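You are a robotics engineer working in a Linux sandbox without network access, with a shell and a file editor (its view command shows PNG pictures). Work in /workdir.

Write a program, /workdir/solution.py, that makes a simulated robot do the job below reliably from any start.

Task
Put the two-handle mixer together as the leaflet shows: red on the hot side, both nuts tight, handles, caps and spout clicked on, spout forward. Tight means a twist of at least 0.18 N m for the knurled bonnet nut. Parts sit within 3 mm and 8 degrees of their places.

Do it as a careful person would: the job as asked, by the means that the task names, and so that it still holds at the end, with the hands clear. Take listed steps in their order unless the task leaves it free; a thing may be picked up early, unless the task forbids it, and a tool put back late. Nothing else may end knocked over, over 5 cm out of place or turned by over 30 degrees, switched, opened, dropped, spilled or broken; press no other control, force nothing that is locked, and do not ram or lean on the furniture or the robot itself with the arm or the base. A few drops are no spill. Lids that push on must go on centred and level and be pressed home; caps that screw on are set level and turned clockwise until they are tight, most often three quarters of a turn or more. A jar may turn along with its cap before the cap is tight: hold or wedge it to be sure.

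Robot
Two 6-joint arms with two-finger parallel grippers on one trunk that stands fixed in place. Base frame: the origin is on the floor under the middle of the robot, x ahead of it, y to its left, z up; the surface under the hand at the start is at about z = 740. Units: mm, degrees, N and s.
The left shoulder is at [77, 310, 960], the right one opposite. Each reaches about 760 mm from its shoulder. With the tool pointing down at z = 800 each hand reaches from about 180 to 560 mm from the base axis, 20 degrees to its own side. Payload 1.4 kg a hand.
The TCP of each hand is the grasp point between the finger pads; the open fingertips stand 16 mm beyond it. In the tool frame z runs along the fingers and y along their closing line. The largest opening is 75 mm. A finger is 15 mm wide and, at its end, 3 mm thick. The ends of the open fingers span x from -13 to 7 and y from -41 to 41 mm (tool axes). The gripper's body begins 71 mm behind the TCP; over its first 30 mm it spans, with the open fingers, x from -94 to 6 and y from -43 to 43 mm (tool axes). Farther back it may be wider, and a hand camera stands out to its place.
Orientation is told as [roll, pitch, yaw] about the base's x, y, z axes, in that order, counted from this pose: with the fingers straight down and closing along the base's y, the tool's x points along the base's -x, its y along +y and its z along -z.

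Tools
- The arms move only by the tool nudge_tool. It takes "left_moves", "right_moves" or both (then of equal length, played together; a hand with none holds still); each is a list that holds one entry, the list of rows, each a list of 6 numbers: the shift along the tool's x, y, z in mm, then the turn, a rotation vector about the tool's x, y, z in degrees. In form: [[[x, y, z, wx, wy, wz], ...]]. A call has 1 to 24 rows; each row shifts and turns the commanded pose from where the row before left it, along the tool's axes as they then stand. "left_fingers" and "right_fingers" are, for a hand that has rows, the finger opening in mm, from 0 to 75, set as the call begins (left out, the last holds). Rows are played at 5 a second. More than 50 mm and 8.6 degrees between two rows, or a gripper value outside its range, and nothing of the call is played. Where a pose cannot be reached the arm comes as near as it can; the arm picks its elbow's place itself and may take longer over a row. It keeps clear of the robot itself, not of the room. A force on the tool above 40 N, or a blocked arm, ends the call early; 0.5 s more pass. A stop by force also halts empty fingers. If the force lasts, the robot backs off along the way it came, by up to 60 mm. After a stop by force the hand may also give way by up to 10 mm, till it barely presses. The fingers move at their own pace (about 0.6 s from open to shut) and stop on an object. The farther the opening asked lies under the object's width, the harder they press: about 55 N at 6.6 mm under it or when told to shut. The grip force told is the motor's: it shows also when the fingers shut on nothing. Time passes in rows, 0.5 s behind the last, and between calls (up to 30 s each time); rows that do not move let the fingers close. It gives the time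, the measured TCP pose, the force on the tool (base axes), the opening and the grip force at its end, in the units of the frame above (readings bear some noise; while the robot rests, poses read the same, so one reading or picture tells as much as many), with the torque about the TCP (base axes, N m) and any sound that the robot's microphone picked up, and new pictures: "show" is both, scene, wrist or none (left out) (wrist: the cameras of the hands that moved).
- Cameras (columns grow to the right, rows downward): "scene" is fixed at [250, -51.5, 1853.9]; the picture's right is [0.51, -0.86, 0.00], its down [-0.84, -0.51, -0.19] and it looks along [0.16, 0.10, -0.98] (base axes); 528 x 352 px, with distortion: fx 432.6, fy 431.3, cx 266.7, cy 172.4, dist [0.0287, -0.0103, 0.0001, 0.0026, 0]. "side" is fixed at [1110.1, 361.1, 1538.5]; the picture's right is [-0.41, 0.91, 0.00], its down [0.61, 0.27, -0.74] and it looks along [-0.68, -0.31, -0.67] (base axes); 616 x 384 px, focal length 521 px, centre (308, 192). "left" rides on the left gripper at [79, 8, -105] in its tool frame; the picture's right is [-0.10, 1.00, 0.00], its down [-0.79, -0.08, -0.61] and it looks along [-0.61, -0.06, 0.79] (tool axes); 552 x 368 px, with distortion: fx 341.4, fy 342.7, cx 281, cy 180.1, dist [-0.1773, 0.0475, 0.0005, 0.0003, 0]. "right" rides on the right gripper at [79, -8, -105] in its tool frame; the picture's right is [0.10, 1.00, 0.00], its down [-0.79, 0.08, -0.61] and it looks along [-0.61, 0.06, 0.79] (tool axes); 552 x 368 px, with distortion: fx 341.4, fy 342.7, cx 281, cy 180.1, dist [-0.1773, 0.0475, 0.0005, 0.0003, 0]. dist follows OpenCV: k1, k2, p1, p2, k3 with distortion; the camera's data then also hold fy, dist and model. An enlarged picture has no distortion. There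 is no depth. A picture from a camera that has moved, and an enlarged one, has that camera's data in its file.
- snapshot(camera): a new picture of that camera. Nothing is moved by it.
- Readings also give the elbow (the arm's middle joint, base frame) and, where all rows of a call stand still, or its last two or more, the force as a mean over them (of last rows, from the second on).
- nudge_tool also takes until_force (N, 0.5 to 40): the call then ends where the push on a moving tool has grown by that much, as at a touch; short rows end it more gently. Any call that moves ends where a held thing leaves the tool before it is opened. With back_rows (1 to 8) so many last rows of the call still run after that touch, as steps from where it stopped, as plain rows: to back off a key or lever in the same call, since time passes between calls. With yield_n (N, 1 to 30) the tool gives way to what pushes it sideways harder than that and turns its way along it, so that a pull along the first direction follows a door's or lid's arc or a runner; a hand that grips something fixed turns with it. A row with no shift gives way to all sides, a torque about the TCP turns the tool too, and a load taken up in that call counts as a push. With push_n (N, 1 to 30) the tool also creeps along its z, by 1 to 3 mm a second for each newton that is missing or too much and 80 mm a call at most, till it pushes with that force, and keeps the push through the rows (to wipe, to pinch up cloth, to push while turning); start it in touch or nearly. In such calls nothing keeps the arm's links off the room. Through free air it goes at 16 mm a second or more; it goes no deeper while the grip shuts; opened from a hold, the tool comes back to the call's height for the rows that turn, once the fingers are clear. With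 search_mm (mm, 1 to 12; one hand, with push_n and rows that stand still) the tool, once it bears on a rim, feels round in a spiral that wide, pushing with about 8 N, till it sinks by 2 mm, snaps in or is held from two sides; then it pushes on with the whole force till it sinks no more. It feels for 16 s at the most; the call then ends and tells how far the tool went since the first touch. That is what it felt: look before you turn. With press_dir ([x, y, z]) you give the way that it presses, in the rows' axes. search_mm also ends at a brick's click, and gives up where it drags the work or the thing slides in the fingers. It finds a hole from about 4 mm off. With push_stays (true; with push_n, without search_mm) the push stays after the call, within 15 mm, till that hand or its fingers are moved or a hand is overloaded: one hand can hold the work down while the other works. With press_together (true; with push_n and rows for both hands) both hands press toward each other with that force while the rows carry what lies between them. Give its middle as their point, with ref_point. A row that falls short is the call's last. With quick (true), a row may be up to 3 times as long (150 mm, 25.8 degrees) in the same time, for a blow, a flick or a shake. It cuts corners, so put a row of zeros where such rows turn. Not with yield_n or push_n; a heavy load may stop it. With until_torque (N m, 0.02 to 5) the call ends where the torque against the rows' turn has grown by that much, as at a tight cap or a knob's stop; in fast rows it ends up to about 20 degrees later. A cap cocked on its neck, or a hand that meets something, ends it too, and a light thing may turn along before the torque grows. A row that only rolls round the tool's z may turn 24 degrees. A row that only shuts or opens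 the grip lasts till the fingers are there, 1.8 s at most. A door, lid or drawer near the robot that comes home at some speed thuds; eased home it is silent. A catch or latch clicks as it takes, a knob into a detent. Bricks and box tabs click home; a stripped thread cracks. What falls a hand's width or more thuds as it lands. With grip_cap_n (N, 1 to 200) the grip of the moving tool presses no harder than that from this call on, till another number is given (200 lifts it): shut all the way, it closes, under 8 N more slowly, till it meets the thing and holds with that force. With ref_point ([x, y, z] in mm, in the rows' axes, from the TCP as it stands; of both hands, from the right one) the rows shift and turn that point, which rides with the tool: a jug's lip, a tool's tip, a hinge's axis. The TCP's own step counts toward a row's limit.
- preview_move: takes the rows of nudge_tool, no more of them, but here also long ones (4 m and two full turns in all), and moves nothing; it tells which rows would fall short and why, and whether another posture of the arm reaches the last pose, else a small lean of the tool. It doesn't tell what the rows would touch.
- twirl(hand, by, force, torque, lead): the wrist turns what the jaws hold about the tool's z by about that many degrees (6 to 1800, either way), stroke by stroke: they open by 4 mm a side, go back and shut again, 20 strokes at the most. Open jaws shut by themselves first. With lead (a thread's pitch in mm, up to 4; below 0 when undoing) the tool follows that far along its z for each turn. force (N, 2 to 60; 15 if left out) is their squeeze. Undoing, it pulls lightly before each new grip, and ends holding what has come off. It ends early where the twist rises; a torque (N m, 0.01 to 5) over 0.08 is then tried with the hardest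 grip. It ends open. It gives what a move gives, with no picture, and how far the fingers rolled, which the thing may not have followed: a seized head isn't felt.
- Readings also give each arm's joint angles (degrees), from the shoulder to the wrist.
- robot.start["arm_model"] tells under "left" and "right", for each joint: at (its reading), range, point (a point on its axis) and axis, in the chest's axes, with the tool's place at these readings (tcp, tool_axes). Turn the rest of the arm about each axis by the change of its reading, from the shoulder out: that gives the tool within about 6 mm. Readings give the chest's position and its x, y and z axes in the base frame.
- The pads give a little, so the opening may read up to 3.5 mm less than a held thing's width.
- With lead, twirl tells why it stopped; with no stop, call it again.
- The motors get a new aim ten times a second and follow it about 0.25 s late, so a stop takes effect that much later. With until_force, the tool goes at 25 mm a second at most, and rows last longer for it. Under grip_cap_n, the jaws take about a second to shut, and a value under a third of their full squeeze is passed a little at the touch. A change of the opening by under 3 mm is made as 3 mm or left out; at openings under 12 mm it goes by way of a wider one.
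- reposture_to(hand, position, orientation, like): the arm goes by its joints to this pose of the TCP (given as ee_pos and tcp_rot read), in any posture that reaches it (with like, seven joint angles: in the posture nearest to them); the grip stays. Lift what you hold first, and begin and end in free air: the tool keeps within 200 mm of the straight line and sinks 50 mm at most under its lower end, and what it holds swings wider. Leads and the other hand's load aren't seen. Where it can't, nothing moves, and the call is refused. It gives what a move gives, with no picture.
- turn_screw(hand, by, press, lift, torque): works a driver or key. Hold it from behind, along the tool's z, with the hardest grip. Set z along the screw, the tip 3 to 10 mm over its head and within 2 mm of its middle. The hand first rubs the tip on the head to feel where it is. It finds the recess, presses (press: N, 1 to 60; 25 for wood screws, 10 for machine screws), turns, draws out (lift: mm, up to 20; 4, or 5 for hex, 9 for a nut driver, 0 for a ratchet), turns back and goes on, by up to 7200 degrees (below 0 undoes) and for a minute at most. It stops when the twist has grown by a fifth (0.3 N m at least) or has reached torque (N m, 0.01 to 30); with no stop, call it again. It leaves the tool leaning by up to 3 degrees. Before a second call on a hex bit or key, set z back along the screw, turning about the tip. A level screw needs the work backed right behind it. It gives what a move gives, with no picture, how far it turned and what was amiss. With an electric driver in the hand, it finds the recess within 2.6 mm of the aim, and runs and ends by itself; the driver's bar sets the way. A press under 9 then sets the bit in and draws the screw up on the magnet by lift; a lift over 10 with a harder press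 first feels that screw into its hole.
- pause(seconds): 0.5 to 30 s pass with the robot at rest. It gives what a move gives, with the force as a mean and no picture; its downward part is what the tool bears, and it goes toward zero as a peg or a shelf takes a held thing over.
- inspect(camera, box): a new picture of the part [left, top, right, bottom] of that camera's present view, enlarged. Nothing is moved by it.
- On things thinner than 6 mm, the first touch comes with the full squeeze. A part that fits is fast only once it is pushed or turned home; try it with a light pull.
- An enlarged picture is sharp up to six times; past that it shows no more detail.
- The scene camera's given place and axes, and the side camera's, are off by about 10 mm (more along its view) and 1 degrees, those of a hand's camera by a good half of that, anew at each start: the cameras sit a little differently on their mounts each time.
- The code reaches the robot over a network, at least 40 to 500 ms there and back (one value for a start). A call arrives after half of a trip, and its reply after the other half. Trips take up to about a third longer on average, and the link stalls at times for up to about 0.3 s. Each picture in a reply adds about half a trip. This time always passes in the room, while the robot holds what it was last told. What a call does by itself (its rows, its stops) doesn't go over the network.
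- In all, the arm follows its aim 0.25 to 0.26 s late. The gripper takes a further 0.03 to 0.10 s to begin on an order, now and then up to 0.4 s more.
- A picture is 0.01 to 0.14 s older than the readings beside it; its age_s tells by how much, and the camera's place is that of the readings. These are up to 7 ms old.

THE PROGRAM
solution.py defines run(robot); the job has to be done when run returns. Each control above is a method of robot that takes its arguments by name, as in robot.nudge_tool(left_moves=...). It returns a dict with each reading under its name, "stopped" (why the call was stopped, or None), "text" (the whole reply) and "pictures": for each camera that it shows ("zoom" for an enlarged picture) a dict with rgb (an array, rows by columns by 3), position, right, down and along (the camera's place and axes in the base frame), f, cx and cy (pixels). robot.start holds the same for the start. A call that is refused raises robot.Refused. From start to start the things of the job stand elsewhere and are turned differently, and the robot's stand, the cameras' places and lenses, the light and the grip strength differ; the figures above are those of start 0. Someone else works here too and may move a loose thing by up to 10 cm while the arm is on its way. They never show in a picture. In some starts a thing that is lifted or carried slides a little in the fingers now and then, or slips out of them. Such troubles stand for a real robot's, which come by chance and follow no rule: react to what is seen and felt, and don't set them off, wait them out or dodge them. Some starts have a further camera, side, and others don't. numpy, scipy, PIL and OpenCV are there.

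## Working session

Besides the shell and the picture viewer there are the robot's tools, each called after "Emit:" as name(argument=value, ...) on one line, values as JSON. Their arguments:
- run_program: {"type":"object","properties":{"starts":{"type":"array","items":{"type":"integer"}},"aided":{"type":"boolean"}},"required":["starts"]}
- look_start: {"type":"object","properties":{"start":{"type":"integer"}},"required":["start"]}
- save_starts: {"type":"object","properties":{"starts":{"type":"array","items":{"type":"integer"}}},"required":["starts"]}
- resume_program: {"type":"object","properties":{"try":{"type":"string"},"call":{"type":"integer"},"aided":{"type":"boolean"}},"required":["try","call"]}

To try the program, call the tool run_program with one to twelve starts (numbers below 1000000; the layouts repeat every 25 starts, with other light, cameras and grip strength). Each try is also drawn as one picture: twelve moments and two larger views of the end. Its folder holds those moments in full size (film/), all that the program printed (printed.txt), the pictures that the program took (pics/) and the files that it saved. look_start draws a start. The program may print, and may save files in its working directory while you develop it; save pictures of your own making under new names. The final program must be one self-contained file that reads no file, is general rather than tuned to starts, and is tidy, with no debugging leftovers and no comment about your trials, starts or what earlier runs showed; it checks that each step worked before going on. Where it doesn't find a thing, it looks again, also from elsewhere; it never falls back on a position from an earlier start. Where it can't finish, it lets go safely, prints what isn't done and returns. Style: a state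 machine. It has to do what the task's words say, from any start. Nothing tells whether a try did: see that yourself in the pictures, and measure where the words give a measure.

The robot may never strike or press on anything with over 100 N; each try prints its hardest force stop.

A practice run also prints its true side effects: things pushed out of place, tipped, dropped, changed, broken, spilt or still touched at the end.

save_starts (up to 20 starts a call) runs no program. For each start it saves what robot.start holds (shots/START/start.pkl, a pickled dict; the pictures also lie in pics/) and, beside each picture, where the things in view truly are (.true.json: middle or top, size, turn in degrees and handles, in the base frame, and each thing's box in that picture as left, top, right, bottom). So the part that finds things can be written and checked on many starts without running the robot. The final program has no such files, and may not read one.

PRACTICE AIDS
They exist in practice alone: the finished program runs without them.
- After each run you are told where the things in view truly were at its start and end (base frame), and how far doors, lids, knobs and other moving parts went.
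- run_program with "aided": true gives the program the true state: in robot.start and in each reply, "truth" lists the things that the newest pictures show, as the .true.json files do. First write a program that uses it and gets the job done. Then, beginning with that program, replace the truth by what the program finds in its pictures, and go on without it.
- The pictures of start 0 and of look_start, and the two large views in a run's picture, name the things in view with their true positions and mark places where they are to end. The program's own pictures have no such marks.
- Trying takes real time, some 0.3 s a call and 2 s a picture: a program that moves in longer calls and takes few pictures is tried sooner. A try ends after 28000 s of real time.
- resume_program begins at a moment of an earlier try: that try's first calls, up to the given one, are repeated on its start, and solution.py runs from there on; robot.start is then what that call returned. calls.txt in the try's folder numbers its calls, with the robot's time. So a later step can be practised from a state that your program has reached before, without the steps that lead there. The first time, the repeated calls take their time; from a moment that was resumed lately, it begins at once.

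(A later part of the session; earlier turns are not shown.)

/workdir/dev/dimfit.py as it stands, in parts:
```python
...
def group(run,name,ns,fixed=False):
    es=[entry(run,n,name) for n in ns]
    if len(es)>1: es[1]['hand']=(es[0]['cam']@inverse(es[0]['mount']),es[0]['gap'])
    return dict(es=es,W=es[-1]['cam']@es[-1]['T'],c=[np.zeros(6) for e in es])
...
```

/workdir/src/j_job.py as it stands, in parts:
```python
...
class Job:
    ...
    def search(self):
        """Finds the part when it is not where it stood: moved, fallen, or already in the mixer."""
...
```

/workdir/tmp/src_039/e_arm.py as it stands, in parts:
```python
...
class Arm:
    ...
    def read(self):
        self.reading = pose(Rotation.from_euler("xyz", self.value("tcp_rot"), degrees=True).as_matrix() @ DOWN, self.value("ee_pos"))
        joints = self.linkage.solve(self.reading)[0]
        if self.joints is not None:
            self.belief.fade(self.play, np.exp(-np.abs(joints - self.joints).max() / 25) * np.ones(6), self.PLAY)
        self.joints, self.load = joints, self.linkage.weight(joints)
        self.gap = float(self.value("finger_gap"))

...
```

```bash
cd /workdir; cat src/f_bench.py src/g_survey.py
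```

```text
# ---------------------------------------------------------------- the bench: looking and finding ways


class Trouble(Exception):
    """A step that did not work."""


TIP = np.array([0, 0, 16.0])
FIXTURES = (Shape().hull(box((700, -450, TABLE), (900, 450, TABLE + 260)))     # the leaflet,
            .hull(box((-100, -430, TABLE), (160, 430, 855)))                   # the robot's beam
            .hull(box((-100, -350, TABLE), (100, 350, 1000))))                 # and what stands on it


class Bench:
    """The arms, the things on the table, and how to look at them and move between them."""

    def __init__(self, robot):
        self.link, self.belief = Link(robot), Belief()
        self.arms = {name: Arm(self.link, self.belief, name) for name in SIDES}
        self.scene = Camera(self.link, self.belief, "scene", None, [10, 10, 15, 1, 1, 1])
        self.things = {}

    # looking

    def note(self, name, shape, T, sigmas, camera):
        """Enters a thing where a camera shows it: as sure as sigmas against that camera, and no surer in the room."""
        if name not in self.things:
            self.things[name] = Thing(self.belief, name, shape, T, np.zeros(6))
        thing, seen = self.things[name], inverse(camera.T) @ T
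        thing.put(None, T, about((0, 0, 0), [100, 100, *sigmas[2:]], T[:3, :3].T))
        sight, weight = unit(inverse(seen)[:3, 3]), np.zeros((6, 6))
        weight[:3, :3] = (np.eye(3) - np.outer(sight, sight)) / sigmas[0] ** 2
        self.belief.update(camera, thing, Fit(seen, weight, np.zeros(6), 1.0), np.zeros((6, 6)))
        return thing

    def blockers(self, picture, thing, T):
        """The things that may stand between a picture's camera and a thing."""
        back, found = inverse(picture.camera.T), []
        middle, radius = thing.shape.ball
        middle = apply(T, middle)
        for other in self.things.values():
            place = back @ other.T
            centre, size = other.shape.ball
            centre = apply(place, centre)
            along = np.clip(centre @ middle / (middle @ middle), 0, 1)
            if other is not thing and length(centre - along * middle) < size + radius:
                found.append((other.shape, place))
        return found + [(finger_shape(round(arm.gap, 1)), back @ arm.T) for arm in self.arms.values()]

    def fit(self, picture, thing, least):
        """Fits a thing to a picture and learns from it. Gives the fit's score, or 0 if it is poor or far-fetched."""
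        T, spread = self.belief.spread(picture.camera, thing)
        fit = locate(picture, thing.shape, T, 1.5 * spread + 0.09 * np.eye(6), self.blockers(picture, thing, T))
        doubt = fit.doubt(thing.shape, picture)
        if fit.score < least or self.belief.surprise(picture.camera, thing, fit, doubt) > 22:
            return 0.0
        self.belief.update(picture.camera, thing, fit, doubt)
        return fit.score

    def see(self, pictures, thing, loose=None, least=0.3):
        """Learns a thing's pose from pictures, and gives their mean score. With loose, it may have moved by so much."""
        before = self.belief.save()
        best = np.mean([self.fit(picture, thing, least) for picture in pictures]), self.belief.save()
        wanted = best[0] + 0.07 / len(pictures)
        for first in range(len(pictures) if loose is not None and wanted < 0.62 else 0):
            self.belief.restore(before)
            thing.loosen(loose)
            score = np.mean([self.fit(picture, thing, least) for picture in pictures[first:] + pictures[:first]])
            if score > wanted:
                best, wanted = (score, self.belief.save()), score
        self.belief.restore(best[1])
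        return best[0]

    def see_fingers(self, arm, picture):
        T, spread = self.belief.spread(arm.camera, arm)
        fit = locate(picture, finger_shape(arm.gap), T, spread + np.eye(6) * 0.05)
        if fit.score > 0.45:
            self.belief.update(arm.camera, arm, fit, np.eye(6) * 0.08**2)
        return fit.score > 0.45

    # finding ways

    def clearance(self, arm, poses, gap=None, ignore=(), floor=True, load=None):
        """For each pose, how near the hand, and what it carries, would come to anything (30 at most)."""
        hand = hand_shape(round(arm.gap if gap is None else gap), arm.side)
        corners = np.concatenate(hand.faces)
        if load is not None:
            corners = np.r_[corners, apply(load.local, load.shape.skin[::3])]
        low, high = corners.min(0) - 30, corners.max(0) + 30
        points = [thing.skin for thing in self.things.values() if thing not in ignore and thing.parent is not arm]
        if self.other(arm) not in ignore:
            points.append(apply(self.other(arm).T, hand_shape(75, -arm.side).skin[::3]))
        points = np.concatenate(points)
        least = []
        for T in poses:
            near, placed = apply(inverse(T), points), apply(T, corners)
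            near = near[((near > low) & (near < high)).all(1)]
            gaps = [hand.distance(near), FIXTURES.distance(placed), placed[:, 2] - TABLE if floor else [], [30]]
            if load is not None:
                near = apply(inverse(load.local), near)
                middle, radius = load.shape.ball
                gaps.append(load.shape.distance(near[length(near - middle) < radius + 30]))
            least.append(np.concatenate(gaps).min())
        return np.array(least)

    def carried(self, arm):
        return next((thing for thing in self.things.values() if thing.parent is arm), None)

    def route(self, arm, goal, gap=None):
        """The corners of a clear way to the goal that stays within reach, or None."""
        start, load, best = arm.T, self.carried(arm), (-np.inf, None)

        def raised(T, height):
            T = shift(z=max(height - T[2, 3], 0)) @ T
            for _ in range(30):
                if arm.room(T) > 8:
                    break
                T = shift(*(5 * unit(arm.linkage.foot[:2] - T[:2, 3]))) @ T
            return T

        ends = self.clearance(arm, [start, goal], gap, load=load)
        low = min(start[2, 3], goal[2, 3])
        for rise in (0, 25, 50, 80, 110, 150, 190, 230):
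            first, last = (raised(T, low + rise) if rise and T[2, 3] < low + rise else T for T in (start, goal))
            corners = [first] * 2 * (first is not start) + arm.swing(first, last) + [last, goal] * (last is not goal)
            way = [T for a, b in zip([start] + corners, corners) for T in between(a, b, 10, 6)]
            from_ends = np.array([[length(untwist(inverse(T) @ end)) for end in (start, goal)] for T in way])
            wanted = np.minimum(18, (ends - 1 + 0.25 * from_ends).min(1))
            reach = min(arm.room(T) for T in way[::2]) - min(4, arm.room(start) - 1)
            worth = min((self.clearance(arm, way, gap, load=load) - wanted).min(), 5 * reach)
            if worth > best[0]:
                best = worth, corners
            if worth >= 0:
                break
        return best[1] if best[0] > -10 else None

    def travel(self, arm, goal, fingers=None, **options):
        if arm.adrift and self.clearance(arm, [arm.T], load=self.carried(arm))[0] > 15:
            arm.anchor()
        arm.lag = np.zeros(6)
        corners = self.route(arm, goal, max(arm.gap, fingers or 0))
        if not corners:
            raise Trouble(f"the {arm.name} hand finds no clear way")
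        reply = arm.move(*corners, fingers=fingers, **options)
        if reply["stopped"]:
            raise Trouble(f"the {arm.name} hand was stopped on its way")
        return reply

    def park(self, arm):
        home = pose(aim(20 * arm.side, 0), (240, 450 * arm.side, TABLE + 235))
        if length(arm.T[:3, 3] - home[:3, 3]) > 45:
            self.travel(arm, home, step=40)

    def park_both(self):
        for arm in sorted(self.arms.values(), key=lambda arm: -arm.T[2, 3]):
            self.park(arm)

    def other(self, arm):
        return next(other for other in self.arms.values() if other is not arm)

    def watch(self, arm, points, ignore, yaws, leans):
        """Sets a free hand's camera to see some points past the things round them, from its own side; gives the picture."""
        target, choices = points.mean(0), []
        around = [(thing.shape, inverse(thing.T)) for thing in self.things.values() if thing not in ignore]
        sight = unit(self.other(arm).camera.T[:3, 3] - target)
        for yaw in np.array(yaws) * arm.side:
            for lean in leans:
                eye = apply(self.viewpoint(arm, target, yaw, lean, 400), arm.camera.local[:3, 3])
                hidden = sum(shape.hides(apply(back, points), apply(back, eye), -inset).mean() for shape, back in around for inset in (1, 6))
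                cost = 30 * hidden + 10 * (unit(eye - target) @ sight) ** 2 + 0.1 * abs(yaw + 70 * arm.side) + 0.2 * abs(lean - leans[0])
                choices.append((cost, (yaw - arm.facing(target), lean, 400)))
        return self.view(arm, target, [choice for _, choice in sorted(choices)], 75)

    def viewpoint(self, arm, target, yaw, lean, distance):
        """The hand's pose from which its camera sees a point, a little in front of the fingers."""
        R, mount = aim(yaw, lean), arm.camera.local
        return pose(R, target - R @ apply(mount, distance * unit(np.array([0, -0.17, 1]))))

    def view(self, arm, target, choices, fingers=None):
        """Goes to the first free viewpoint of the choices (yaw from the arm's own, lean, distance); gives its picture."""
        for yaw, lean, distance in choices:
            T = self.viewpoint(arm, target, arm.facing(target) + yaw, lean, distance)
            if arm.room(T) > 12 and self.clearance(arm, [T], fingers)[0] > 25 and self.route(arm, T, fingers):
                return arm.camera.picture(self.travel(arm, T, fingers, step=35, rest=3, show="wrist"))
        return None

    def close_in(self, arm, thing, hold, gap):
        """Brings the open fingers round a thing; hold() gives their pose from what is known of it."""
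        reply = self.travel(arm, hold() @ shift(z=-45), gap, rest=3, show="wrist")
        for back in (32, 14, 0):
            if back and not self.see([arm.camera.picture(reply)], thing, thing.slid(8)):
                raise Trouble(f"the {thing.name} is not where it was")
            T, reply = hold() @ shift(z=-back), None
            if arm.move(T, step=6, rest=1)["stopped"] or length(arm.settle(T, TIP, 1.3 + back / 20, 1.5 + back / 10, 4)) > 6:
                raise Trouble(f"the fingers do not get round the {thing.name}")

    def withdraw(self, arm):
        """Opens a hand a little and takes it straight out of whatever it is near."""
        if self.clearance(arm, [arm.T])[0] < 15:
            arm.lag = np.zeros(6)
            arm.move(arm.T, step=6, rest=3, fingers=arm.gap + 12)
            back = arm.T @ shift(z=-15)
            arm.move(back, back, shift(z=30) @ back, step=8)


# ---------------------------------------------------------------- finding things on the table

CORNER, EXTENT = np.array([140, -680]), np.array([560, 1240])
HUES = {"red": (358, 18, 0.45), "blue": (219, 20, 0.25), "green": (127, 32, 0.3), "teal": (180, 20, 0.4), "brass": (48, 13, 0.3)}
PAINTS = {"hot": "red", "cold": "blue"}

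# From above: the height of a part's top face, the radii of its edges, the colours between two radii, and the usual score.
LOOKS = {
    "handle": (31, [21.2], [("paint", 0, 6), ("pale", 11, 19)], 0.52),
    "bell": (49, [18.2, 6.6], [("pale", 8, 16)], 0.61),
    "nut": (17, [15.9, 6.5], [("black", 0, 5), ("bright", 8, 14)], 0.68),
    "cartridge": (28, [11.4], [("brass", 6, 11), ("paint", 0, 8)], 0.25),
    "cap": (15, [10.7], [("paint", 5, 9)], 0.55),
    "seat": (8, [8.1], [("black", 0, 7), ("bright", 11, 15)], 0.57),
}


def ramp(value, zero, one):
    return np.clip((value - zero) / (one - zero), 0, 1)


class Plan:
    """What undistorted pictures show at some height, seen from above at one pixel a millimetre."""

    def __init__(self, pictures, height):
        image = np.full((*EXTENT, 3), 128, np.float32)
        for picture in pictures:
            T = inverse(picture.camera.T) @ shift(*CORNER, TABLE + height)
            lens = np.r_[np.c_[np.diag(picture.focal), picture.centre], [UP]]
            cv2.warpPerspective(picture.image, lens @ T[:3, [1, 0, 3]], image.shape[1::-1], image,
                                cv2.INTER_LINEAR | cv2.WARP_INVERSE_MAP, cv2.BORDER_TRANSPARENT)
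        self.image, self.hsv = image, cv2.split(cv2.cvtColor(image / 255, cv2.COLOR_RGB2HSV))

    def colour(self, name):
        hue, saturation, value = self.hsv
        if name == "black":
            return ramp(value, 0.4, 0.25) * ramp(saturation * value, 0.15, 0.08)
        if name == "bright":
            return ramp(value, 0.2, 0.35)
        if name == "pale":
            return ramp(saturation, 0.3, 0.2) * ramp(value, 0.3, 0.4)
        middle, width, least = HUES[name]
        return ramp(np.abs(wrap(hue - middle)), width, 0.6 * width) * ramp(saturation, least, least + 0.1) * ramp(value, 0.1, 0.2)

    def share(self, colour, inner, outer):
        """For each pixel, how much of the band round it has the colour."""
        radius = np.hypot(*np.mgrid[-outer:outer + 1, -outer:outer + 1])
        band = (radius >= inner) & (radius <= outer)
        return cv2.filter2D(self.colour(colour), -1, band / band.sum()).clip(0)

    def roundness(self, radius):
        """For each pixel, how well edges run round it at this radius."""
        y, x = np.mgrid[-24:25, -24:25]
        band, angle = np.exp(-((np.hypot(x, y) - radius) / 0.9) ** 2), 2 * np.arctan2(y, x)
        return sum(cv2.filter2D(self.grain[..., i], -1, wave(angle) * band / band.sum())
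                   for i, wave in enumerate((np.cos, np.sin))).clip(0)

    @cached_property
    def grain(self):
        return edge_grain(self.image)

    @staticmethod
    def peaks(score, least):
        """The best places of a score, each as (score, xy)."""
        spots = np.argwhere((score == cv2.dilate(score, np.ones((15, 15)))) & (score > least))
        return sorted(((score[tuple(spot)], CORNER + spot) for spot in spots), key=lambda peak: -peak[0])[:10]

    def parts(self, kind, paint):
        _, radii, bands, usual = LOOKS[kind]
        edges = np.prod([self.roundness(radius) for radius in radii], 0) ** (1 / len(radii))
        shares = [ramp(self.share(paint if colour == "paint" else colour, *band), 0, 0.7) for colour, *band in bands]
        return self.peaks(edges * np.sqrt(np.prod(shares, 0)) / usual, 0.5)

    def trays(self, colour):
        """Both ways that the tray of this colour may lie."""
        mask = cv2.morphologyEx((self.colour(colour) > 0.5).astype(np.uint8), cv2.MORPH_OPEN, np.ones((5, 5)))
        outlines = [each for each in cv2.findContours(mask, cv2.RETR_EXTERNAL, cv2.CHAIN_APPROX_SIMPLE)[0] if cv2.contourArea(each) > 20000]
        if not outlines:
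            return []
        middle, size, angle = cv2.minAreaRect(max(outlines, key=cv2.contourArea)[..., ::-1].copy())
        return [flat(*(CORNER + middle), TABLE, angle + 90 * (size[0] > size[1]) + turn) for turn in (0, 180)]

    def bodies(self):
        """The poses of the body that a red and a blue patch, taken for its labels, would give."""
        reds, blues = (self.peaks(cv2.GaussianBlur(self.colour(colour), (0, 0), 12), 0.08) for colour in PAINTS.values())
        pairs = [(abs(length(blue - red) - 152), red, blue) for _, red in reds for _, blue in blues]
        return [flat(*(red + blue) / 2, TABLE, bearing(blue - red)) @ shift(y=42.7)
                for miss, red, blue in sorted(pairs, key=lambda pair: pair[0]) if miss < 20]


def kind_of(name):
    return name.split()[-1]


class Surveyor:
    """Finds the body, the trays and the parts that stand where they can be taken."""

    def __init__(self, bench):
        self.bench, self.things, self.pictures = bench, bench.things, []
        self.before = {}         # for each part, the last pictures in which it stood undisturbed
        self.doubtful = set()    # the parts that have moved since, and may no longer stand upright

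    def tiles(self):
        """Enlarged pictures that cover the scene camera's view."""
        camera = self.bench.scene
        size = camera.first.size // 4
        return [camera.enlarged(size * cell - 2, size + 4) for cell in np.ndindex(4, 4)]

    def looks(self):
        """Pictures of the table: first the scene camera's, then the free hands', one region after another."""
        bench = self.bench
        yield self.pictures
        for arm in bench.arms.values():
            for x, y in [] if bench.carried(arm) else [(480, 0), (330, 0), (480, 250), (330, 250), (330, 480)]:
                bench.park(bench.other(arm))
                views = [(yaw * arm.side, lean, 380) for lean in range(-10, 40, 10) for yaw in (0, -40, 40)]
                if bench.view(arm, np.array([x, y * arm.side, TABLE]), views, 75):
                    yield [arm.camera.enlarged((0, 0), arm.camera.first.size)]

    def find_body(self):
        bench, body = self.bench, self.things.get("body")
        if body and bench.see([bench.scene.close_up(body.skin, 4)], body, body.slid(8)):
            return True
        for pictures in self.looks():
            camera = pictures[0].camera
            for T in Plan(pictures, 37.6).bodies()[:3]:
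                body = bench.note("body", BODY, T, [3, 3, 0, 0, 0, 3], camera)
                if bench.see([camera.close_up(body.skin, 4)], body):
                    return True
        return False

    def footing(self, place, radius):
        """How high a part stands at a place, and how far that may be off in height and tilt."""
        for height, size in ((49.5, (105, 30)), (35.5, (125, 55))):
            if (np.abs(apply(inverse(self.things["body"].T), (*place, TABLE))[:2]) < size).all():
                return TABLE + height, [4, 9, 9]
        for colour in SOCKETS.keys() & self.things.keys():
            inside = ((108, 118) - np.abs(apply(inverse(self.things[colour].T), (*place, TABLE))[:2])).min()
            if abs(inside) < radius + 3:
                return TABLE + TRAY_FLOOR * (inside > 0), [2.5, 9, 9]
            if inside > 0:
                return TABLE + TRAY_FLOOR, [0.3, 1, 1]
        return TABLE, [0.3, 1, 1]

    def standing_parts(self, names):
        """The places beside the body where the named parts may stand, by kind and colour, the likeliest first."""
        peaks, taken, found = [], [], defaultdict(list)
        sockets = [(apply(self.things[colour].T, (*at, 0))[:2], 2) for colour in SOCKETS.keys() & self.things.keys() for at in SOCKETS[colour].values()]
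        for kind in LOOKS.keys() & map(kind_of, names):
            height, radii, bands, _ = LOOKS[kind]
            plan = Plan(self.pictures, height + 2)
            for side in PAINTS if any(band[0] == "paint" for band in bands) else [""]:
                peaks += [(score, place, radii[0], f"{side} {kind}".strip()) for score, place in plan.parts(kind, PAINTS.get(side))]
        for _, place, radius, label in sorted(peaks, key=lambda peak: -peak[0]):
            beside = place[0] > 165 and self.footing(place, radius)[0] < TABLE + 10
            others = taken + sockets * (kind_of(label) != "cartridge")
            if beside and all(length(place - other) > size + radius - 4 for other, size in others):
                found[label].append(place)
                taken.append((place, radius))
        return dict(found)

    def find_trays(self, found):
        plan, cartridges = Plan(self.pictures, 9), found.get("hot cartridge", []) + found.get("cold cartridge", [])
        for colour, sockets in SOCKETS.items():
            socket, poses = (*next(iter(sockets.values())), 0), plan.trays(colour)
            if colour in self.things:
                poses = [T for T in poses if T[:3, 0] @ self.things[colour].T[:3, 0] > 0]
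            if poses:
                T = min(poses, key=lambda T: min([length(apply(T, socket)[:2] - place) for place in cartridges] + [30 - T[0, 1]]))
                self.bench.note(colour, tray_shape(colour), T, [2, 2, 0, 0, 0, 1], self.bench.scene)

    def allot(self, found, names):
        """Gives each part its place: the old one if that is still taken, else one of the likeliest; the hot ones get the left ones."""
        places = {}
        for label, spots in found.items():
            wanting = [name for name in names if label in (name, kind_of(name))]
            for name in (self.things.keys() & wanting) - self.doubtful:
                places.update({name: spot for spot in spots if length(spot - self.things[name].T[:2, 3]) < 8})
            wanting = [name for name in wanting if name not in places]
            spots = [spot for spot in spots if all(spot is not place for place in places.values())][:len(wanting)]
            if len(spots) == 1 and spots[0][1] < 0:
                wanting.reverse()
            places.update(zip(wanting, sorted(spots, key=lambda spot: -spot[1])))
            self.doubtful |= self.before.keys() & wanting
        return places

    def find_parts(self, found, names):
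        """Enters the named parts that stand in the pictures or that a tray should hold, and gives their names."""
        places = self.allot(found, names)
        for name, place in places.items():
            height, sigmas = self.footing(place, LOOKS[kind_of(name)][1][0])
            self.bench.note(name, SHAPES[kind_of(name)], flat(*place, height), [1.5, 1.5, *sigmas, 3], self.bench.scene)
        for name, colour in (("rod", "green"), ("spout", "teal")):
            if name in names and colour in self.things:
                places[name] = self.things[colour].T @ shift(*SOCKETS[colour][name], TRAY_FLOOR)
                self.bench.note(name, SHAPES[name], places[name], [2, 2, 1, 2, 2, 4], self.bench.scene)
        return set(places)

    def survey(self, names):
        """Looks over the whole table for the body and the named parts; forgets those that it does not find."""
        self.bench.park_both()
        self.pictures = self.tiles()
        if not self.find_body():
            raise Trouble("the body is not to be seen")
        found = self.standing_parts(names)
        self.find_trays(found)
        seen = self.find_parts(found, names)
        dbg('body', Hauler(self.bench).place.round(1), {k: [p.tolist() for p in v] for k, v in found.items()}, 'missing', set(names) - seen, 'doubtful', self.doubtful & set(names))
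        self.before.update(dict.fromkeys(seen - self.doubtful, self.pictures))
        for name in set(names) - seen:
            self.things.pop(name, None)
            self.doubtful.add(name)

    def brightness(self, well):
        """How bright a well looks inside from above."""
        bench, body = self.bench, self.things["body"]
        bench.park_both()
        picture = bench.scene.close_up(body.skin, 4)
        bench.see([picture], body, body.slid(8))
        spots = apply(inverse(bench.scene.T) @ body.T, np.concatenate([circle(radius, 82, well) for radius in (2, 4, 6)]))
        dbg('well', well, np.median(sample(picture.image, picture.project(spots)[None]).max(2)))
        return np.median(sample(picture.image, picture.project(spots)[None]).max(2))
```

```bash
cd /workdir; sed -n 675,712p runs/042_start52/log.txt; echo ....; for d in runs/042_*; do echo $d; grep -B1 -A2 "heard: snap" $d/log.txt | grep -A1 "heard" | grep -v "heard\|--" | cut -c1-110; done
```

```text
988 == INSERT ['cold cap'] t=1252 real=2759 cpu=153 mem=286
992   see body 0.23 rz:0.45 lz:0.00(0x) moved [ 0. -0.  0.  0.  0.  0.]
992   see cold handle 0.56 rz:0.53 lz:0.59 moved [ 0.1 -0.  -0.1  0.  -0.1 -0. ]
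992   see cold cap 0.57 rz:0.54 lz:0.60 | rz:0.55 lz:0.60 | lz:0.60 rz:0.54 moved [ 0.   0.  -0.1 -0.3  0.  -0. ]
995    settle 2 [-0.2 -0.1 -0.6] [ 0.   0.   0.  -0.7  0.3  0. ]
996    lower 139.4 [ -0.2   1.4 141.8] [-0.3  0.9  1.2]
997    lower 136.4 [  0.1   1.6 139.2] [-0.1  0.   1.3]
998    lower 133.4 [ -0.4   1.2 137. ] [4.7 3.2 2.8]
999    lower 130.4 [  0.3   0.9 136.5] [1.6 1.3 3.5]
1000    lower 127.4 [ -0.1  -0.4 134.6] [1.5 0.  2.4]
1001    lower 124.4 [ -0.1   0.5 132.8] [0.4 1.1 5.3]
1002    lower 121.4 [ -0.    0.6 132.6] [0.1 1.  8. ]
1002 == FASTEN ['cold cap'] t=1269 real=2798 cpu=155 mem=286
1003    press 8 [-0.34 -0.99 -0.54] [1.  0.8 8.9]
1004    press 11 [-1.01 -1.07 -0.91] [-2.2 -3.3  8.9]
1005    press 14 [-0.72 -1.81 -0.95] [ 0.  -0.2 13.8]
1006    press 17 [-0.87 -2.02 -1.32] [ 0.7  0.5 18.9]
1007    press 20 [-1.68 -3.58 -2.39] [-0.2  0.2 21.2]
1008    press 23 [-3.26 -5.42 -6.58] [-0.3 -0.1 23. ]
1009    press 26 [-3.35 -6.33 -7.08] [-1.7 -0.3 24.9]
   [1010] nudge_tool: heard: snap
1010    press 29 [-3.96 -6.23 -7.6 ] [-0.3  0.4 27.9]
   [1011] nudge_tool: heard: pop
1011 == CHECK ['cold cap'] t=1285 real=2868 cpu=155 mem=286
1014   see body 0.44 r:0.44 | r:0.45 moved [ 0. -0.  0.  0.  0.  0.]
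1016   see body 0.23 rz:0.46 lz:0.00(0x) moved [ 0. -0.  0.  0.  0. -0.]
1016   see cold cap 0.65 rz:0.69 lz:0.60 moved [-0.2 -0.1  0.4  0.1 -0.1  0. ]
1016    INSPECT cold cap 0.6472185872195859 [-0.41 -0.26 -0.34  0.16 -0.33 60.17]
1016 == ADVANCE ['cold cap'] t=1291 real=2881 cpu=156 mem=286
1016 == SURVEY ['spout'] t=1291 real=2881 cpu=156 mem=286
1035   see body 0.50 sz:0.50 | sz:0.50 moved [ 0. -0.  0.  0.  0.  0.]
1035    body [ 303.2    3.4 -101.5] {} missing set() doubtful set()
1035 == FETCH ['spout'] t=1299 real=2898 cpu=157 mem=286
1036   see spout 0.58 sz:0.58 moved [ 1.3  0.9  0.1  2.1 -0.4  0.6]
1036       option 13 right 1 25 52 38.4 True 22.2
1037   see spout 0.65 r:0.65 moved [-0.  -0.3  0.  -0.1  0.1 -0.1]
1038    settle 0 [-0.8  0.8  2.7] [0. 0. 0. 0. 0. 0.]
1039   see spout 0.61 r:0.61 moved [ 0.2 -0.  -0.1 -0.  -0.1 -0. ]
....
runs/042_start31
952    press 14 [-0.26  1.4  -1.49] [-1.7  0.1 16.3]
1020    press 17 [ 0.09  0.03 -1.8 ] [ 1.2  1.1 18.7]
1091    press 23 [-1.55  2.81 -4.  ] [ 0.4 -0.9 24.7]
1158    press 23 [ 0.63  0.21 -2.5 ] [ 1.7  1.2 23.5]
1224    press 20 [-2.54 -4.35 -4.2 ] [ 1.5  0.6 19.4]
runs/042_start33
1136    press 14 [-1.47  0.92 -2.  ] [ 1.2  0.6 14.4]
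1203    press 17 [ 0.34 -0.42 -2.17] [ 0.4 -0.5 16.9]
1263    press 11 [-0.2   0.49 -1.56] [ 0.9 -0.5 11.9]
1330    press 23 [-0.28 -1.02 -3.19] [ 0.1 -0.2 22.8]
1399    press 14 [-1.58 -1.46 -2.87] [ 0.8  1.8 13.9]
runs/042_start35
837    press 17 [-0.59  2.11 -1.93] [ 0.5 -0.2 17.5]
910    press 17 [ 0.76 -0.5  -2.37] [ 1.   1.9 19. ]
979    press 26 [-0.91  2.5  -4.32] [-0.3  0.2 26.5]
1041    press 14 [-0.04 -1.03 -1.78] [ 1.1  0.5 14.2]
1109    press 17 [-1.21 -2.54 -3.44] [-0.2 -0.4 18.5]
runs/042_start51
903    press 17 [-1.82  2.65 -2.6 ] [ 1.2 -0.7 15.6]
968    press 17 [-0.73  0.54 -2.68] [ 0.1  0.2 16.6]
1040    press 23 [-0.37  1.2  -3.72] [ 0.4 -0.9 23.2]
1101    press 20 [-0.18 -0.33 -3.29] [ 1.6  2.8 21. ]
1175    press 23 [-5.97 -1.7  -7.2 ] [ 1.   1.1 23.3]
runs/042_start52
816    press 17 [-0.51  1.96 -2.7 ] [-2.8  1.5 15.3]
883    press 14 [ 0.17 -0.01 -1.62] [ 0.5  1.6 15.9]
946    press 23 [-0.78  1.96 -3.77] [ 0.5 -0.1 23.6]
1010    press 29 [-3.96 -6.23 -7.6 ] [-0.3  0.4 27.9]
1085    press 23 [-3.24 -2.98 -5.15] [ 1.4  3.3 25.1]
runs/042_start61
829    press 17 [ 0.18  4.32 -2.26] [-0.1 -0.4 17. ]
893    press 17 [-0.24 -0.11 -2.43] [-1.6 -1.3 16. ]
952    press 14 [ 0.34  0.04 -1.66] [ 0.5 -0.9 13.8]
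1018    press 23 [-0.94 -0.09 -3.47] [-0.8 -0.3 23.6]
1083    press 14 [-2.47 -0.45 -3.18] [ 1.3  1.9 15.9]
runs/042_start64
900    press 17 [-0.06  2.7  -1.88] [-0.2 -1.  16.2]
964    press 17 [-0.04 -0.85 -2.68] [ 0.2 -0.9 17.3]
1025    press 17 [ 0.62  1.32 -1.52] [ 0.6  0.4 16.8]
1090    press 14 [-0.15 -0.78 -2.59] [-3.  -2.5 13.2]
1162    press 23 [-5.28 -4.14 -6.84] [ 0.6  1.3 24.2]
runs/042_start65
801    press 20 [-2.87  0.92 -2.56] [ 1.4 -1.5 19.5]
862    press 14 [-0.33  0.47 -1.89] [ 1.8  2.  15.7]
923    press 14 [-0.79 -0.43 -2.08] [-0.4 -0.5 12.7]
987    press 23 [-0.37 -0.56 -2.77] [ 0.2 -0.8 23.4]
1052    press 17 [-3.06 -1.37 -3.57] [-0.4 -1.3 17.1]
runs/042_start69
826    press 17 [-2.46  0.43 -2.77] [-0.6  0.2 16.9]
888    press 20 [ 0.73 -0.3  -1.88] [-2.4  1.3 19.7]
980    press 20 [-1.01  0.42 -3.52] [-2.   1.5 19.3]
1073    press 14 [ 0.22 -0.67 -1.19] [-0.7 -1.  12.2]
1138    press 23 [-2.8  -4.93 -4.36] [ 0.2  1.4 20.5]
runs/042_start73
806    press 17 [-1.46  1.01 -2.38] [ 0.8 -0.7 20. ]
874    press 20 [ 0.16 -0.7  -2.38] [ 1.   2.3 18.7]
932    press 17 [ 0.67  1.14 -2.  ] [ 2.4 -3.3 18.6]
993    press 14 [ 1.15  0.4  -1.77] [-0.4  0.1 11.3]
1059    press 17 [-2.45 -2.37 -3.04] [-0.5  0.5 14.9]
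```

```bash
cd /workdir; grep -l "does not get fast" runs/*/log.txt; grep -c "heard: pop" runs/*/log.txt | grep -v ":0"; python3 - <<'E'
import glob,re,collections,numpy as np
rows=collections.defaultdict(list)
for d in sorted(glob.glob('runs/0[3-4]*_*')):
    try: txt=open(d+'/log.txt').read().split('\n')
    except: continue
    cur='';grip=0
    for i,l in enumerate(txt):
        m=re.search(r"== \w+ \['([^']*)'",l)
        if m: cur=m.group(1)
        if ' shut ' in l: grip=float(l.split()[-1])
        if 'heard: snap' in l and ' press ' in txt[i+1]:
            v=[float(x) for x in re.findall(r'-?\d+\.?\d*',txt[i+1])]
            rows[cur.split()[-1]].append((v[1],v[7],v[2:5],grip,d[5:]))
for k,r in rows.items():
    print(k,len(r),'cmd',collections.Counter(x[0] for x in r).most_common())
    print('  grips',np.percentile([x[3] for x in r],[0,10,50,90,100]))
    for x in sorted(r,key=lambda x:x[2][2])[:7]: print('   ',x)
E
```

```text
runs/036_start2/log.txt:1
runs/042_start52/log.txt:1
spout 27 cmd [(23.0, 7), (17.0, 7), (20.0, 7), (14.0, 4), (26.0, 2)]
  grips [50.1  51.66 55.   58.   59.9 ]
    (26.0, 24.9, [-4.43, -6.06, -9.86], 54.8, '033_start0')
    (23.0, 23.3, [-7.05, -3.68, -8.84], 52.1, '036_start7')
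    (23.0, 23.3, [-5.97, -1.7, -7.2], 57.1, '042_start51')
    (26.0, 25.5, [-4.81, -2.45, -7.17], 57.2, '034_start1')
    (23.0, 24.2, [-5.28, -4.14, -6.84], 55.0, '042_start64')
    (23.0, 22.4, [-4.73, -3.5, -6.7], 59.9, '033_start16')
    (23.0, 22.1, [-6.21, -3.81, -5.3], 56.9, '036_start4')
handle 57 cmd [(17.0, 42), (20.0, 8), (14.0, 7)]
  grips [49.   50.66 54.9  57.38 59.4 ]
    (20.0, 20.2, [-2.23, -0.08, -3.58], 55.9, '036_start9')
    (17.0, 16.3, [-2.65, 0.09, -3.21], 56.1, '034_start9')
    (17.0, 17.5, [-0.73, -0.07, -3.1], 54.9, '040_start37')
    (17.0, 17.7, [-1.23, 0.51, -3.08], 49.4, '040_start27')
    (17.0, 18.0, [-1.68, -0.11, -2.98], 55.4, '034_start11')
    (17.0, 17.9, [-0.76, 0.41, -2.95], 54.1, '036_start18')
    (20.0, 19.3, [-1.63, 0.42, -2.88], 54.7, '039_start15')
cap 51 cmd [(23.0, 15), (14.0, 11), (20.0, 10), (17.0, 7), (11.0, 4), (26.0, 2), (29.0, 2)]
  grips [50.  50.9 54.9 57.8 59.1]
    (29.0, 28.9, [-3.92, -1.93, -7.95], 51.6, '036_start7')
    (29.0, 27.9, [-3.96, -6.23, -7.6], 50.0, '042_start52')
    (23.0, 22.3, [-3.53, -5.63, -6.47], 50.1, '036_start2')
    (20.0, 16.4, [0.83, -2.51, -5.77], 51.3, '034_start22')
    (23.0, 25.1, [-0.94, -1.36, -5.05], 57.8, '040_start30')
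    (26.0, 25.9, [-2.59, 2.5, -5.01], 59.1, '036_start3')
    (14.0, 14.3, [-0.12, 0.07, -4.52], 54.9, '034_start11')
```

```bash
cd /workdir; ls runs/042_start52 | head -30; ls runs/042_start52 | grep "v10[01]\|v099"; cat src/b_shapes.py
```

```text
calls.txt
ck0.pkl
ck1002.pkl
ck1011.pkl
ck1016.pkl
ck1035.pkl
ck1050.pkl
ck1056.pkl
ck1079.pkl
ck1086.pkl
ck1091.pkl
ck1110.pkl
ck1122.pkl
ck1127.pkl
ck1148.pkl
ck1153.pkl
ck117.pkl
ck135.pkl
ck139.pkl
ck158.pkl
ck169.pkl
ck17.pkl
ck174.pkl
ck187.pkl
ck193.pkl
ck211.pkl
ck223.pkl
ck228.pkl
ck242.pkl
ck248.pkl
v0992_l_body.jpg
v0992_l_cold_cap.jpg
v0992_l_cold_handle.jpg
v0992_r_body.jpg
v0992_r_cold_cap.jpg
v0992_r_cold_handle.jpg
v1014_r_body.jpg
v1016_l_body.jpg
v1016_l_cold_cap.jpg
v1016_r_body.jpg
v1016_r_cold_cap.jpg

# ---------------------------------------------------------------- shapes


def box(low, high):
    return np.array([(x, y, z) for x in (low[0], high[0]) for y in (low[1], high[1]) for z in (low[2], high[2])], float)


def circle(radius, z=0.0, at=(0, 0), count=16):
    angles = np.linspace(0, 2 * np.pi, count, endpoint=False)
    return np.c_[at[0] + radius * np.cos(angles), at[1] + radius * np.sin(angles), np.full(count, z)]


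def rounded(x, y, radii, z):
    """The outline of a rectangle of half sizes x and y with round corners."""
    points = []
    for k, ((sx, sy), r) in enumerate(zip(((1, 1), (-1, 1), (-1, -1), (1, -1)), radii)):
        for angle in np.radians(np.linspace(0, 90, 7) + 90 * k):
            points.append((sx * (x - r) + r * math.cos(angle), sy * (y - r) + r * math.sin(angle), z))
    return points + points[:1]


class Shape:
    """A thing's edges, round sides and solids, in its own frame."""

    def __init__(self):
        self.edges = np.zeros((0, 7))    # point, direction, trust
        self.sides = np.zeros((0, 8))    # point on the axis, axis, radius, slope
        self.solids = []                 # bounding planes, and the profile of a turned solid
        self.faces = []                  # the triangles of the other solids

    def line(self, points, step=2.0, trust=1.0):
        points = np.array(points, float)
        for a, b in zip(points[:-1], points[1:]):
            count = math.ceil(length(b - a) / step - 1e-6)
            u = (np.arange(count)[:, None] + 0.5) / max(count, 1)
            self.edges = np.r_[self.edges, np.c_[a + u * (b - a), np.tile([*unit(b - a), trust], (count, 1))]]
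        return self

    def ring(self, radius, z, at=(0, 0), trust=1.0, frame=np.eye(4)):
        count = int(np.clip(radius * 4, 20, 56))
        points, along = circle(radius, z, at, count), np.cross(UP, circle(1, count=count))
        self.edges = np.r_[self.edges, np.c_[apply(frame, points), along @ frame[:3, :3].T, np.full(count, trust)]]
        return self

    def rings(self, *rings):
        """Rings round the z axis, each as radius, z and perhaps trust."""
        for radius, z, *trust in rings:
            self.ring(radius, z, (0, 0), *trust)
        return self

    def tube(self, a, b, first, last, step=2.0):
        a, b = np.array(a, float), np.array(b, float)
        count = math.ceil(length(b - a) / step)
        u = (np.arange(count)[:, None] + 0.5) / count
        self.sides = np.r_[self.sides, np.c_[a + u * (b - a), np.tile(unit(b - a), (count, 1)),
                                             first + u * (last - first), np.full(count, (last - first) / length(b - a))]]
        return self

    def hull(self, points, profile=None, pad=0.0):
        hull = ConvexHull(points)
        self.solids.append((np.unique(hull.equations.round(4), axis=0) - (0, 0, 0, pad), profile))
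        if profile is None:
            self.faces += list(points[hull.simplices])
        return self

    def turned(self, profile, bore=(0, 0), at=(0, 0), shown=True):
        """A solid of (radius, z) pairs from the bottom up; bore is its hole's radius and floor."""
        profile = np.array(profile, float)
        for (r0, z0), (r1, z1) in zip(profile[:-1], profile[1:]):
            if shown and z1 - z0 > 2.4:
                self.tube((*at, z0), (*at, z1), r0, r1, 1.5 if z1 - z0 < 30 else 3)
        r = profile[:, 0].max()
        return self.hull(box((at[0] - r, at[1] - r, profile[0, 1]), (at[0] + r, at[1] + r, profile[-1, 1])),
                         (np.array(at), profile, bore))

    @cached_property
    def skin(self):
        """Points all over the solids, about 4 mm apart."""
        points = []
        for a, b, c in self.faces:
            u = np.linspace(0, 1, math.ceil(max(length(b - a), length(c - a), length(c - b)) / 3) + 1)
            u, v = (each[np.add.outer(u, u) < 1.001][:, None] for each in np.meshgrid(u, u))
            points.append(a + u * (b - a) + v * (c - a))
        if points:
            points = np.concatenate(points)
            points = [points[np.unique((points / 5).round(), axis=0, return_index=True)[1]]]
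        for at, outer, (bore, _) in (profile for _, profile in self.solids if profile):
            outer = np.r_[outer, [(bore, outer[-1, 1])]]
            for a, b in zip(outer[:-1], outer[1:]):
                for radius, z in np.linspace(a, b, math.ceil(length(b - a) / 4), endpoint=False):
                    points.append(circle(radius, z, at, math.ceil(radius * 1.6)))
        return np.concatenate(points)

    @cached_property
    def ball(self):
        middle = (self.skin.min(0) + self.skin.max(0)) / 2
        return middle, length(self.skin - middle).max()

    def contour(self, eye):
        """Edge points, their directions and trust, with the round sides' outlines as seen from eye."""
        centre, axis, radius, slope = self.sides[:, :3], self.sides[:, 3:6], self.sides[:, 6:7], self.sides[:, 7:]
        height = ((eye - centre) * axis).sum(1, keepdims=True)
        toward = eye - centre - height * axis
        cos = np.clip((radius + slope * height) / (length(toward)[:, None] + 1e-9), -1, 1)
        toward = unit(toward)
        lines = [self.edges]
        for sign in (1, -1):
            out = cos * toward + sign * np.sqrt(1 - cos * cos) * np.cross(axis, toward)
            lines.append(np.c_[centre + radius * out, unit(axis + slope * out), np.abs(cos) < 0.98])
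        lines = np.concatenate(lines)
        return lines[:, :3], lines[:, 3:6], lines[:, 6]

    def hides(self, points, eye, inset=0.35):
        """Which points the solids, shrunk by inset, cover from eye."""
        rays, hidden = eye - points, np.zeros(len(points), bool)
        for planes, profile in self.solids:
            rate = rays @ planes[:, :3].T
            rate[np.abs(rate) < 1e-9] = 1e-9
            cross = -(points @ planes[:, :3].T + planes[:, 3] + inset) / rate
            enter, leave = np.where(rate < 0, cross, 0).max(1).clip(0), np.where(rate > 0, cross, 1).min(1)
            hit = np.nonzero((enter < leave) & ~hidden)[0]
            if profile is not None and len(hit):
                at, outer, (bore, floor) = profile
                steps = enter[hit, None] + (leave - enter)[hit, None] * np.linspace(0, 1, 40) ** 1.5
                way = points[hit, None] + rays[hit, None] * steps[..., None]
                r, z = length(way[..., :2] - at), way[..., 2]
                wall = np.minimum(*(np.interp(z + d, outer[:, 1], outer[:, 0]) for d in (-inset, inset)))
                hit = hit[((r < wall - inset) & ((r > bore + inset) | (z < floor - inset) | (bore == 0))).any(1)]
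            hidden[hit] = True
        return hidden

    def distance(self, points):
        """How far each point lies outside the solids (never more than it truly does)."""
        least = np.full(len(points), np.inf)
        for planes, profile in self.solids:
            if profile is None:
                gap = (points @ planes[:, :3].T + planes[:, 3]).max(1)
            else:
                at, outer, _ = profile
                beside = length(points[:, :2] - at)[:, None] - np.maximum(outer[:-1, 0], outer[1:, 0])
                beyond = np.maximum(points[:, 2:] - outer[1:, 1], outer[:-1, 1] - points[:, 2:])
                gap = (np.hypot(beside.clip(0), beyond.clip(0)) + np.maximum(beside, beyond).clip(None, 0)).min(1)
            least = np.minimum(least, gap)
        return least


WELLS = {"hot": (-76, 0), "cold": (76, 0)}
GUIDE = (0, 23)
STEPS = [f"{side} {kind}" for kind in ("seat", "cartridge", "nut", "bell", "handle", "cap") for side in WELLS] + ["spout", "rod"]
TRAY_FLOOR = 3.7
SOCKETS = {"green": {"hot cartridge": (0, 75), "rod": (70, 75)},
           "teal": {"cold cartridge": (-5, 75), "spout": (65, 75)}}


def body_shape():
    shape = Shape().hull(box((-124.5, -54.5, 0), (124.5, 54.5, 35.5)))
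    shape.line(rounded(124.8, 54.6, [0] * 4, 35.3), 8, 0.15)
    shape.line(rounded(105, 29.9, (12, 29.9, 29.9, 12), 49.5), 5, 0.15)
    shape.hull(np.array(rounded(105, 29.5, (12, 29, 29, 12), 38)[::3] + rounded(105, 29.5, (12, 29, 29, 12), 49.5)[::3]))
    for at in WELLS.values():
        x0, x1 = at[0] - 20.1, at[0] + 20.1
        shape.line([(x0, -50.4, 37.6), (x1, -50.4, 37.6), (x1, -35.1, 37.6), (x0, -35.1, 37.6), (x0, -50.4, 37.6)], 4)
        shape.line([(x0, -55.9, 12.9), (x1, -55.9, 12.9), (x1, -55.9, 27.4), (x0, -55.9, 27.4), (x0, -55.9, 12.9)], 5, 0.5)
        shape.turned([(11.8, 51), (11.8, 72), (12.2, 73), (12.2, 85)], (9, 55), at)
        shape.ring(8.5, 84, at).ring(11.3, 86, at).ring(11.8, 51, at, 0.3)
    shape.turned([(14.9, 51), (14.9, 75.5)], (9.5, 55)).ring(9.06, 75.5).ring(14, 76.5).ring(14.9, 51, trust=0.3)
    return shape.turned([(6.2, 51), (6.2, 72.5)], (4, 55), GUIDE).ring(6.2, 72.5, GUIDE).ring(4.3, 72.9, GUIDE)


@cache
def tray_shape(colour):
    shape = Shape()
    shape.line(rounded(110, 120, [10] * 4, 0.5), 8, 0.3).line(rounded(109, 119, [9] * 4, 9), 8, 0.3)
    for sign in (-1, 1):
        shape.hull(box((-109, sign * 116, 0), (109, sign * 119.5, 9.5)))
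        shape.hull(box((sign * 106, -119, 0), (sign * 109.5, 119, 9.5)))
    for name, at in SOCKETS[colour].items():
        radius, top = {"rod": (5.5, 28), "spout": (12.3, 26)}.get(name, (11.5, 11))
        shape.turned([(radius, TRAY_FLOOR), (radius, top)], (radius - 2.5, TRAY_FLOOR), at, shown=False)
    return shape


def spout_shape():
    shape = Shape().turned([(8.9, 0), (8.9, 25), (15.05, 25), (15.05, 32.2), (11.9, 35.1), (8.1, 35.1), (8.1, 68.6)])
    shape.rings((15.05, 25), (15.05, 32.2), (8.4, 0, 0.3), *((8.9, z, 0.3) for z in (6.2, 8.2, 14.2, 16.2)))
    frames = [shift(y=-35.9, z=68.6) @ twist((0, 0, 0, angle, 0, 0)) @ shift(y=35.9) for angle in np.linspace(0, 167, 13)]
    for a, b in zip(frames[:-1], frames[1:]):
        shape.tube(a[:3, 3], b[:3, 3], 8.1, 8.1, 4)
    for a, b in zip(frames[:-2:2], frames[2::2]):
        shape.hull(np.r_[apply(a, circle(7.9, count=8)), apply(b, circle(7.9, count=8))])
    end = frames[-1] @ twist((0, 0, -0.7, -1.2, 0, 0))
    shape.tube(end[:3, 3], apply(end, (0, 0, 13.8)), 10.25, 10.25).ring(10.25, 0, frame=end).ring(10.25, 13.8, frame=end)
    return shape.hull(apply(end, np.r_[circle(10.2, count=10), circle(10.2, 13.8, count=10)]))


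FINGER = ([(6, 0, 16), (6, 2.8, 16), (-5.7, 0, 16), (-5.7, 2, 16), (6, 0, -11), (6, 7.6, -11), (-29, 1, -11)],
          [(6, 0, -11), (6, 7.6, -11), (-29, 1, -11), (6, 2, -75), (6, 28, -75), (6, 28, -58), (-80, 4, -75), (-75, 4, -58)])


@cache
def finger_shape(gap):
    """The fingers as their own camera sees them."""
    shape = Shape()
    for sign in (-1, 1):
        def finger(*points):
            return (np.array(points) + (0, gap / 2, 0)) * (1, sign, 1)
        shape.line(finger((6, 3, 15), (6, 7.6, -11.2), (6, 22.2, -46.4)), 3)
        shape.line(finger((6, 2.4, 16), (6, 0, 16)), 0.6)
        shape.line(finger((5, 0, 16), (-5.7, 0, 16), (-23.8, 0.3, -5), (-50, 2.3, -33)), 2.5)
        shape.hull(finger(*FINGER[0])).hull(finger(*FINGER[1]))
    return shape.hull(box((-94, -43, -101), (6, 43, -68)))


@cache
def hand_shape(gap, side):
    """The room that a hand and its camera need."""
    shape = Shape()
    for sign in (-1, 1):
        for pad, points in zip((0, 2), FINGER):
            shape.hull((np.array(points) + (0, gap / 2, 0)) * (1, sign, 1), pad=pad)
    shape.hull(box((-94, -43, -101), (6, 43, -68)), pad=6).hull(box((-94, -45, -200), (20, 45, -101)), pad=6)
    return shape.hull(box((20, 8 * side - 15, -130), (100, 8 * side + 15, -95)), pad=6)


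BODY = body_shape()
SHAPES = {
    "seat": Shape().turned([(8.1, 0), (8.1, 9.3), (7.5, 10)], (3.2, 0)).rings((7.7, 9.7), (8, 0.5), (3.2, 10, 0.3)),
    "cartridge": Shape()
    .turned([(8.2, 0), (8.2, 23.4), (11.45, 23.4), (11.45, 27.2), (5.75, 27.2), (5.75, 46.2), (3.95, 46.2), (3.95, 61.5)])
    .rings((8.1, 1.2), (8.2, 15.85), (8.2, 17.7), (11.45, 23.4), (11.3, 27.2), (5.75, 27.6, 0.3), (3.95, 46.8), (3.05, 61.5)),
    "nut": Shape().turned([(16.25, 0), (16.25, 16.2), (15.65, 16.9)], (6.5, 0))
    .rings((15.65, 16.9), (6.55, 16.9), (16.25, 0.5, 0.3), (13.7, 0), (12.2, 0.3, 0.3)),
    "bell": Shape().turned([(24.9, 0), (20.9, 45.4), (18.2, 48.85)], (6.6, 0))
    .rings((18.2, 48.85), (6.6, 48.85), (20.9, 45.4, 0.3), (24.85, 0.6, 0.3), (19.3, 0)),
    "handle": Shape()
    .turned([(11.6, 0), (11.6, 8.2), (21.6, 8.2), (21.6, 17.3), (20.35, 17.3), (20.35, 24.1), (21.6, 24.1), (21.6, 30.3), (21.25, 30.9)],
            (8.45, 23.9))
    .rings((21.25, 30.9), (9.7, 30.9), (8.45, 23.9), (20.35, 17.3), (21.6, 24.1, 0.3), (21.6, 8.2, 0.3), (11.6, 0.4, 0.3), (4.2, 0.3, 0.3)),
    "cap": Shape().turned([(8.2, 0), (8.2, 7), (10.9, 7), (10.9, 14.45), (9.45, 16.05)])
    .rings((10.9, 7), (10.9, 14.45), (9.45, 16.05, 0.3), (8.1, 1, 0.3)),
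    "spout": spout_shape(),
    "rod": Shape().turned([(2.35, 0), (2.35, 80.7), (6.8, 85), (6.8, 98.1), (4.95, 100)])
    .rings((2.3, 0.2), (6.8, 85, 0.5), (6.8, 98.1), (4.95, 100)),
}
```

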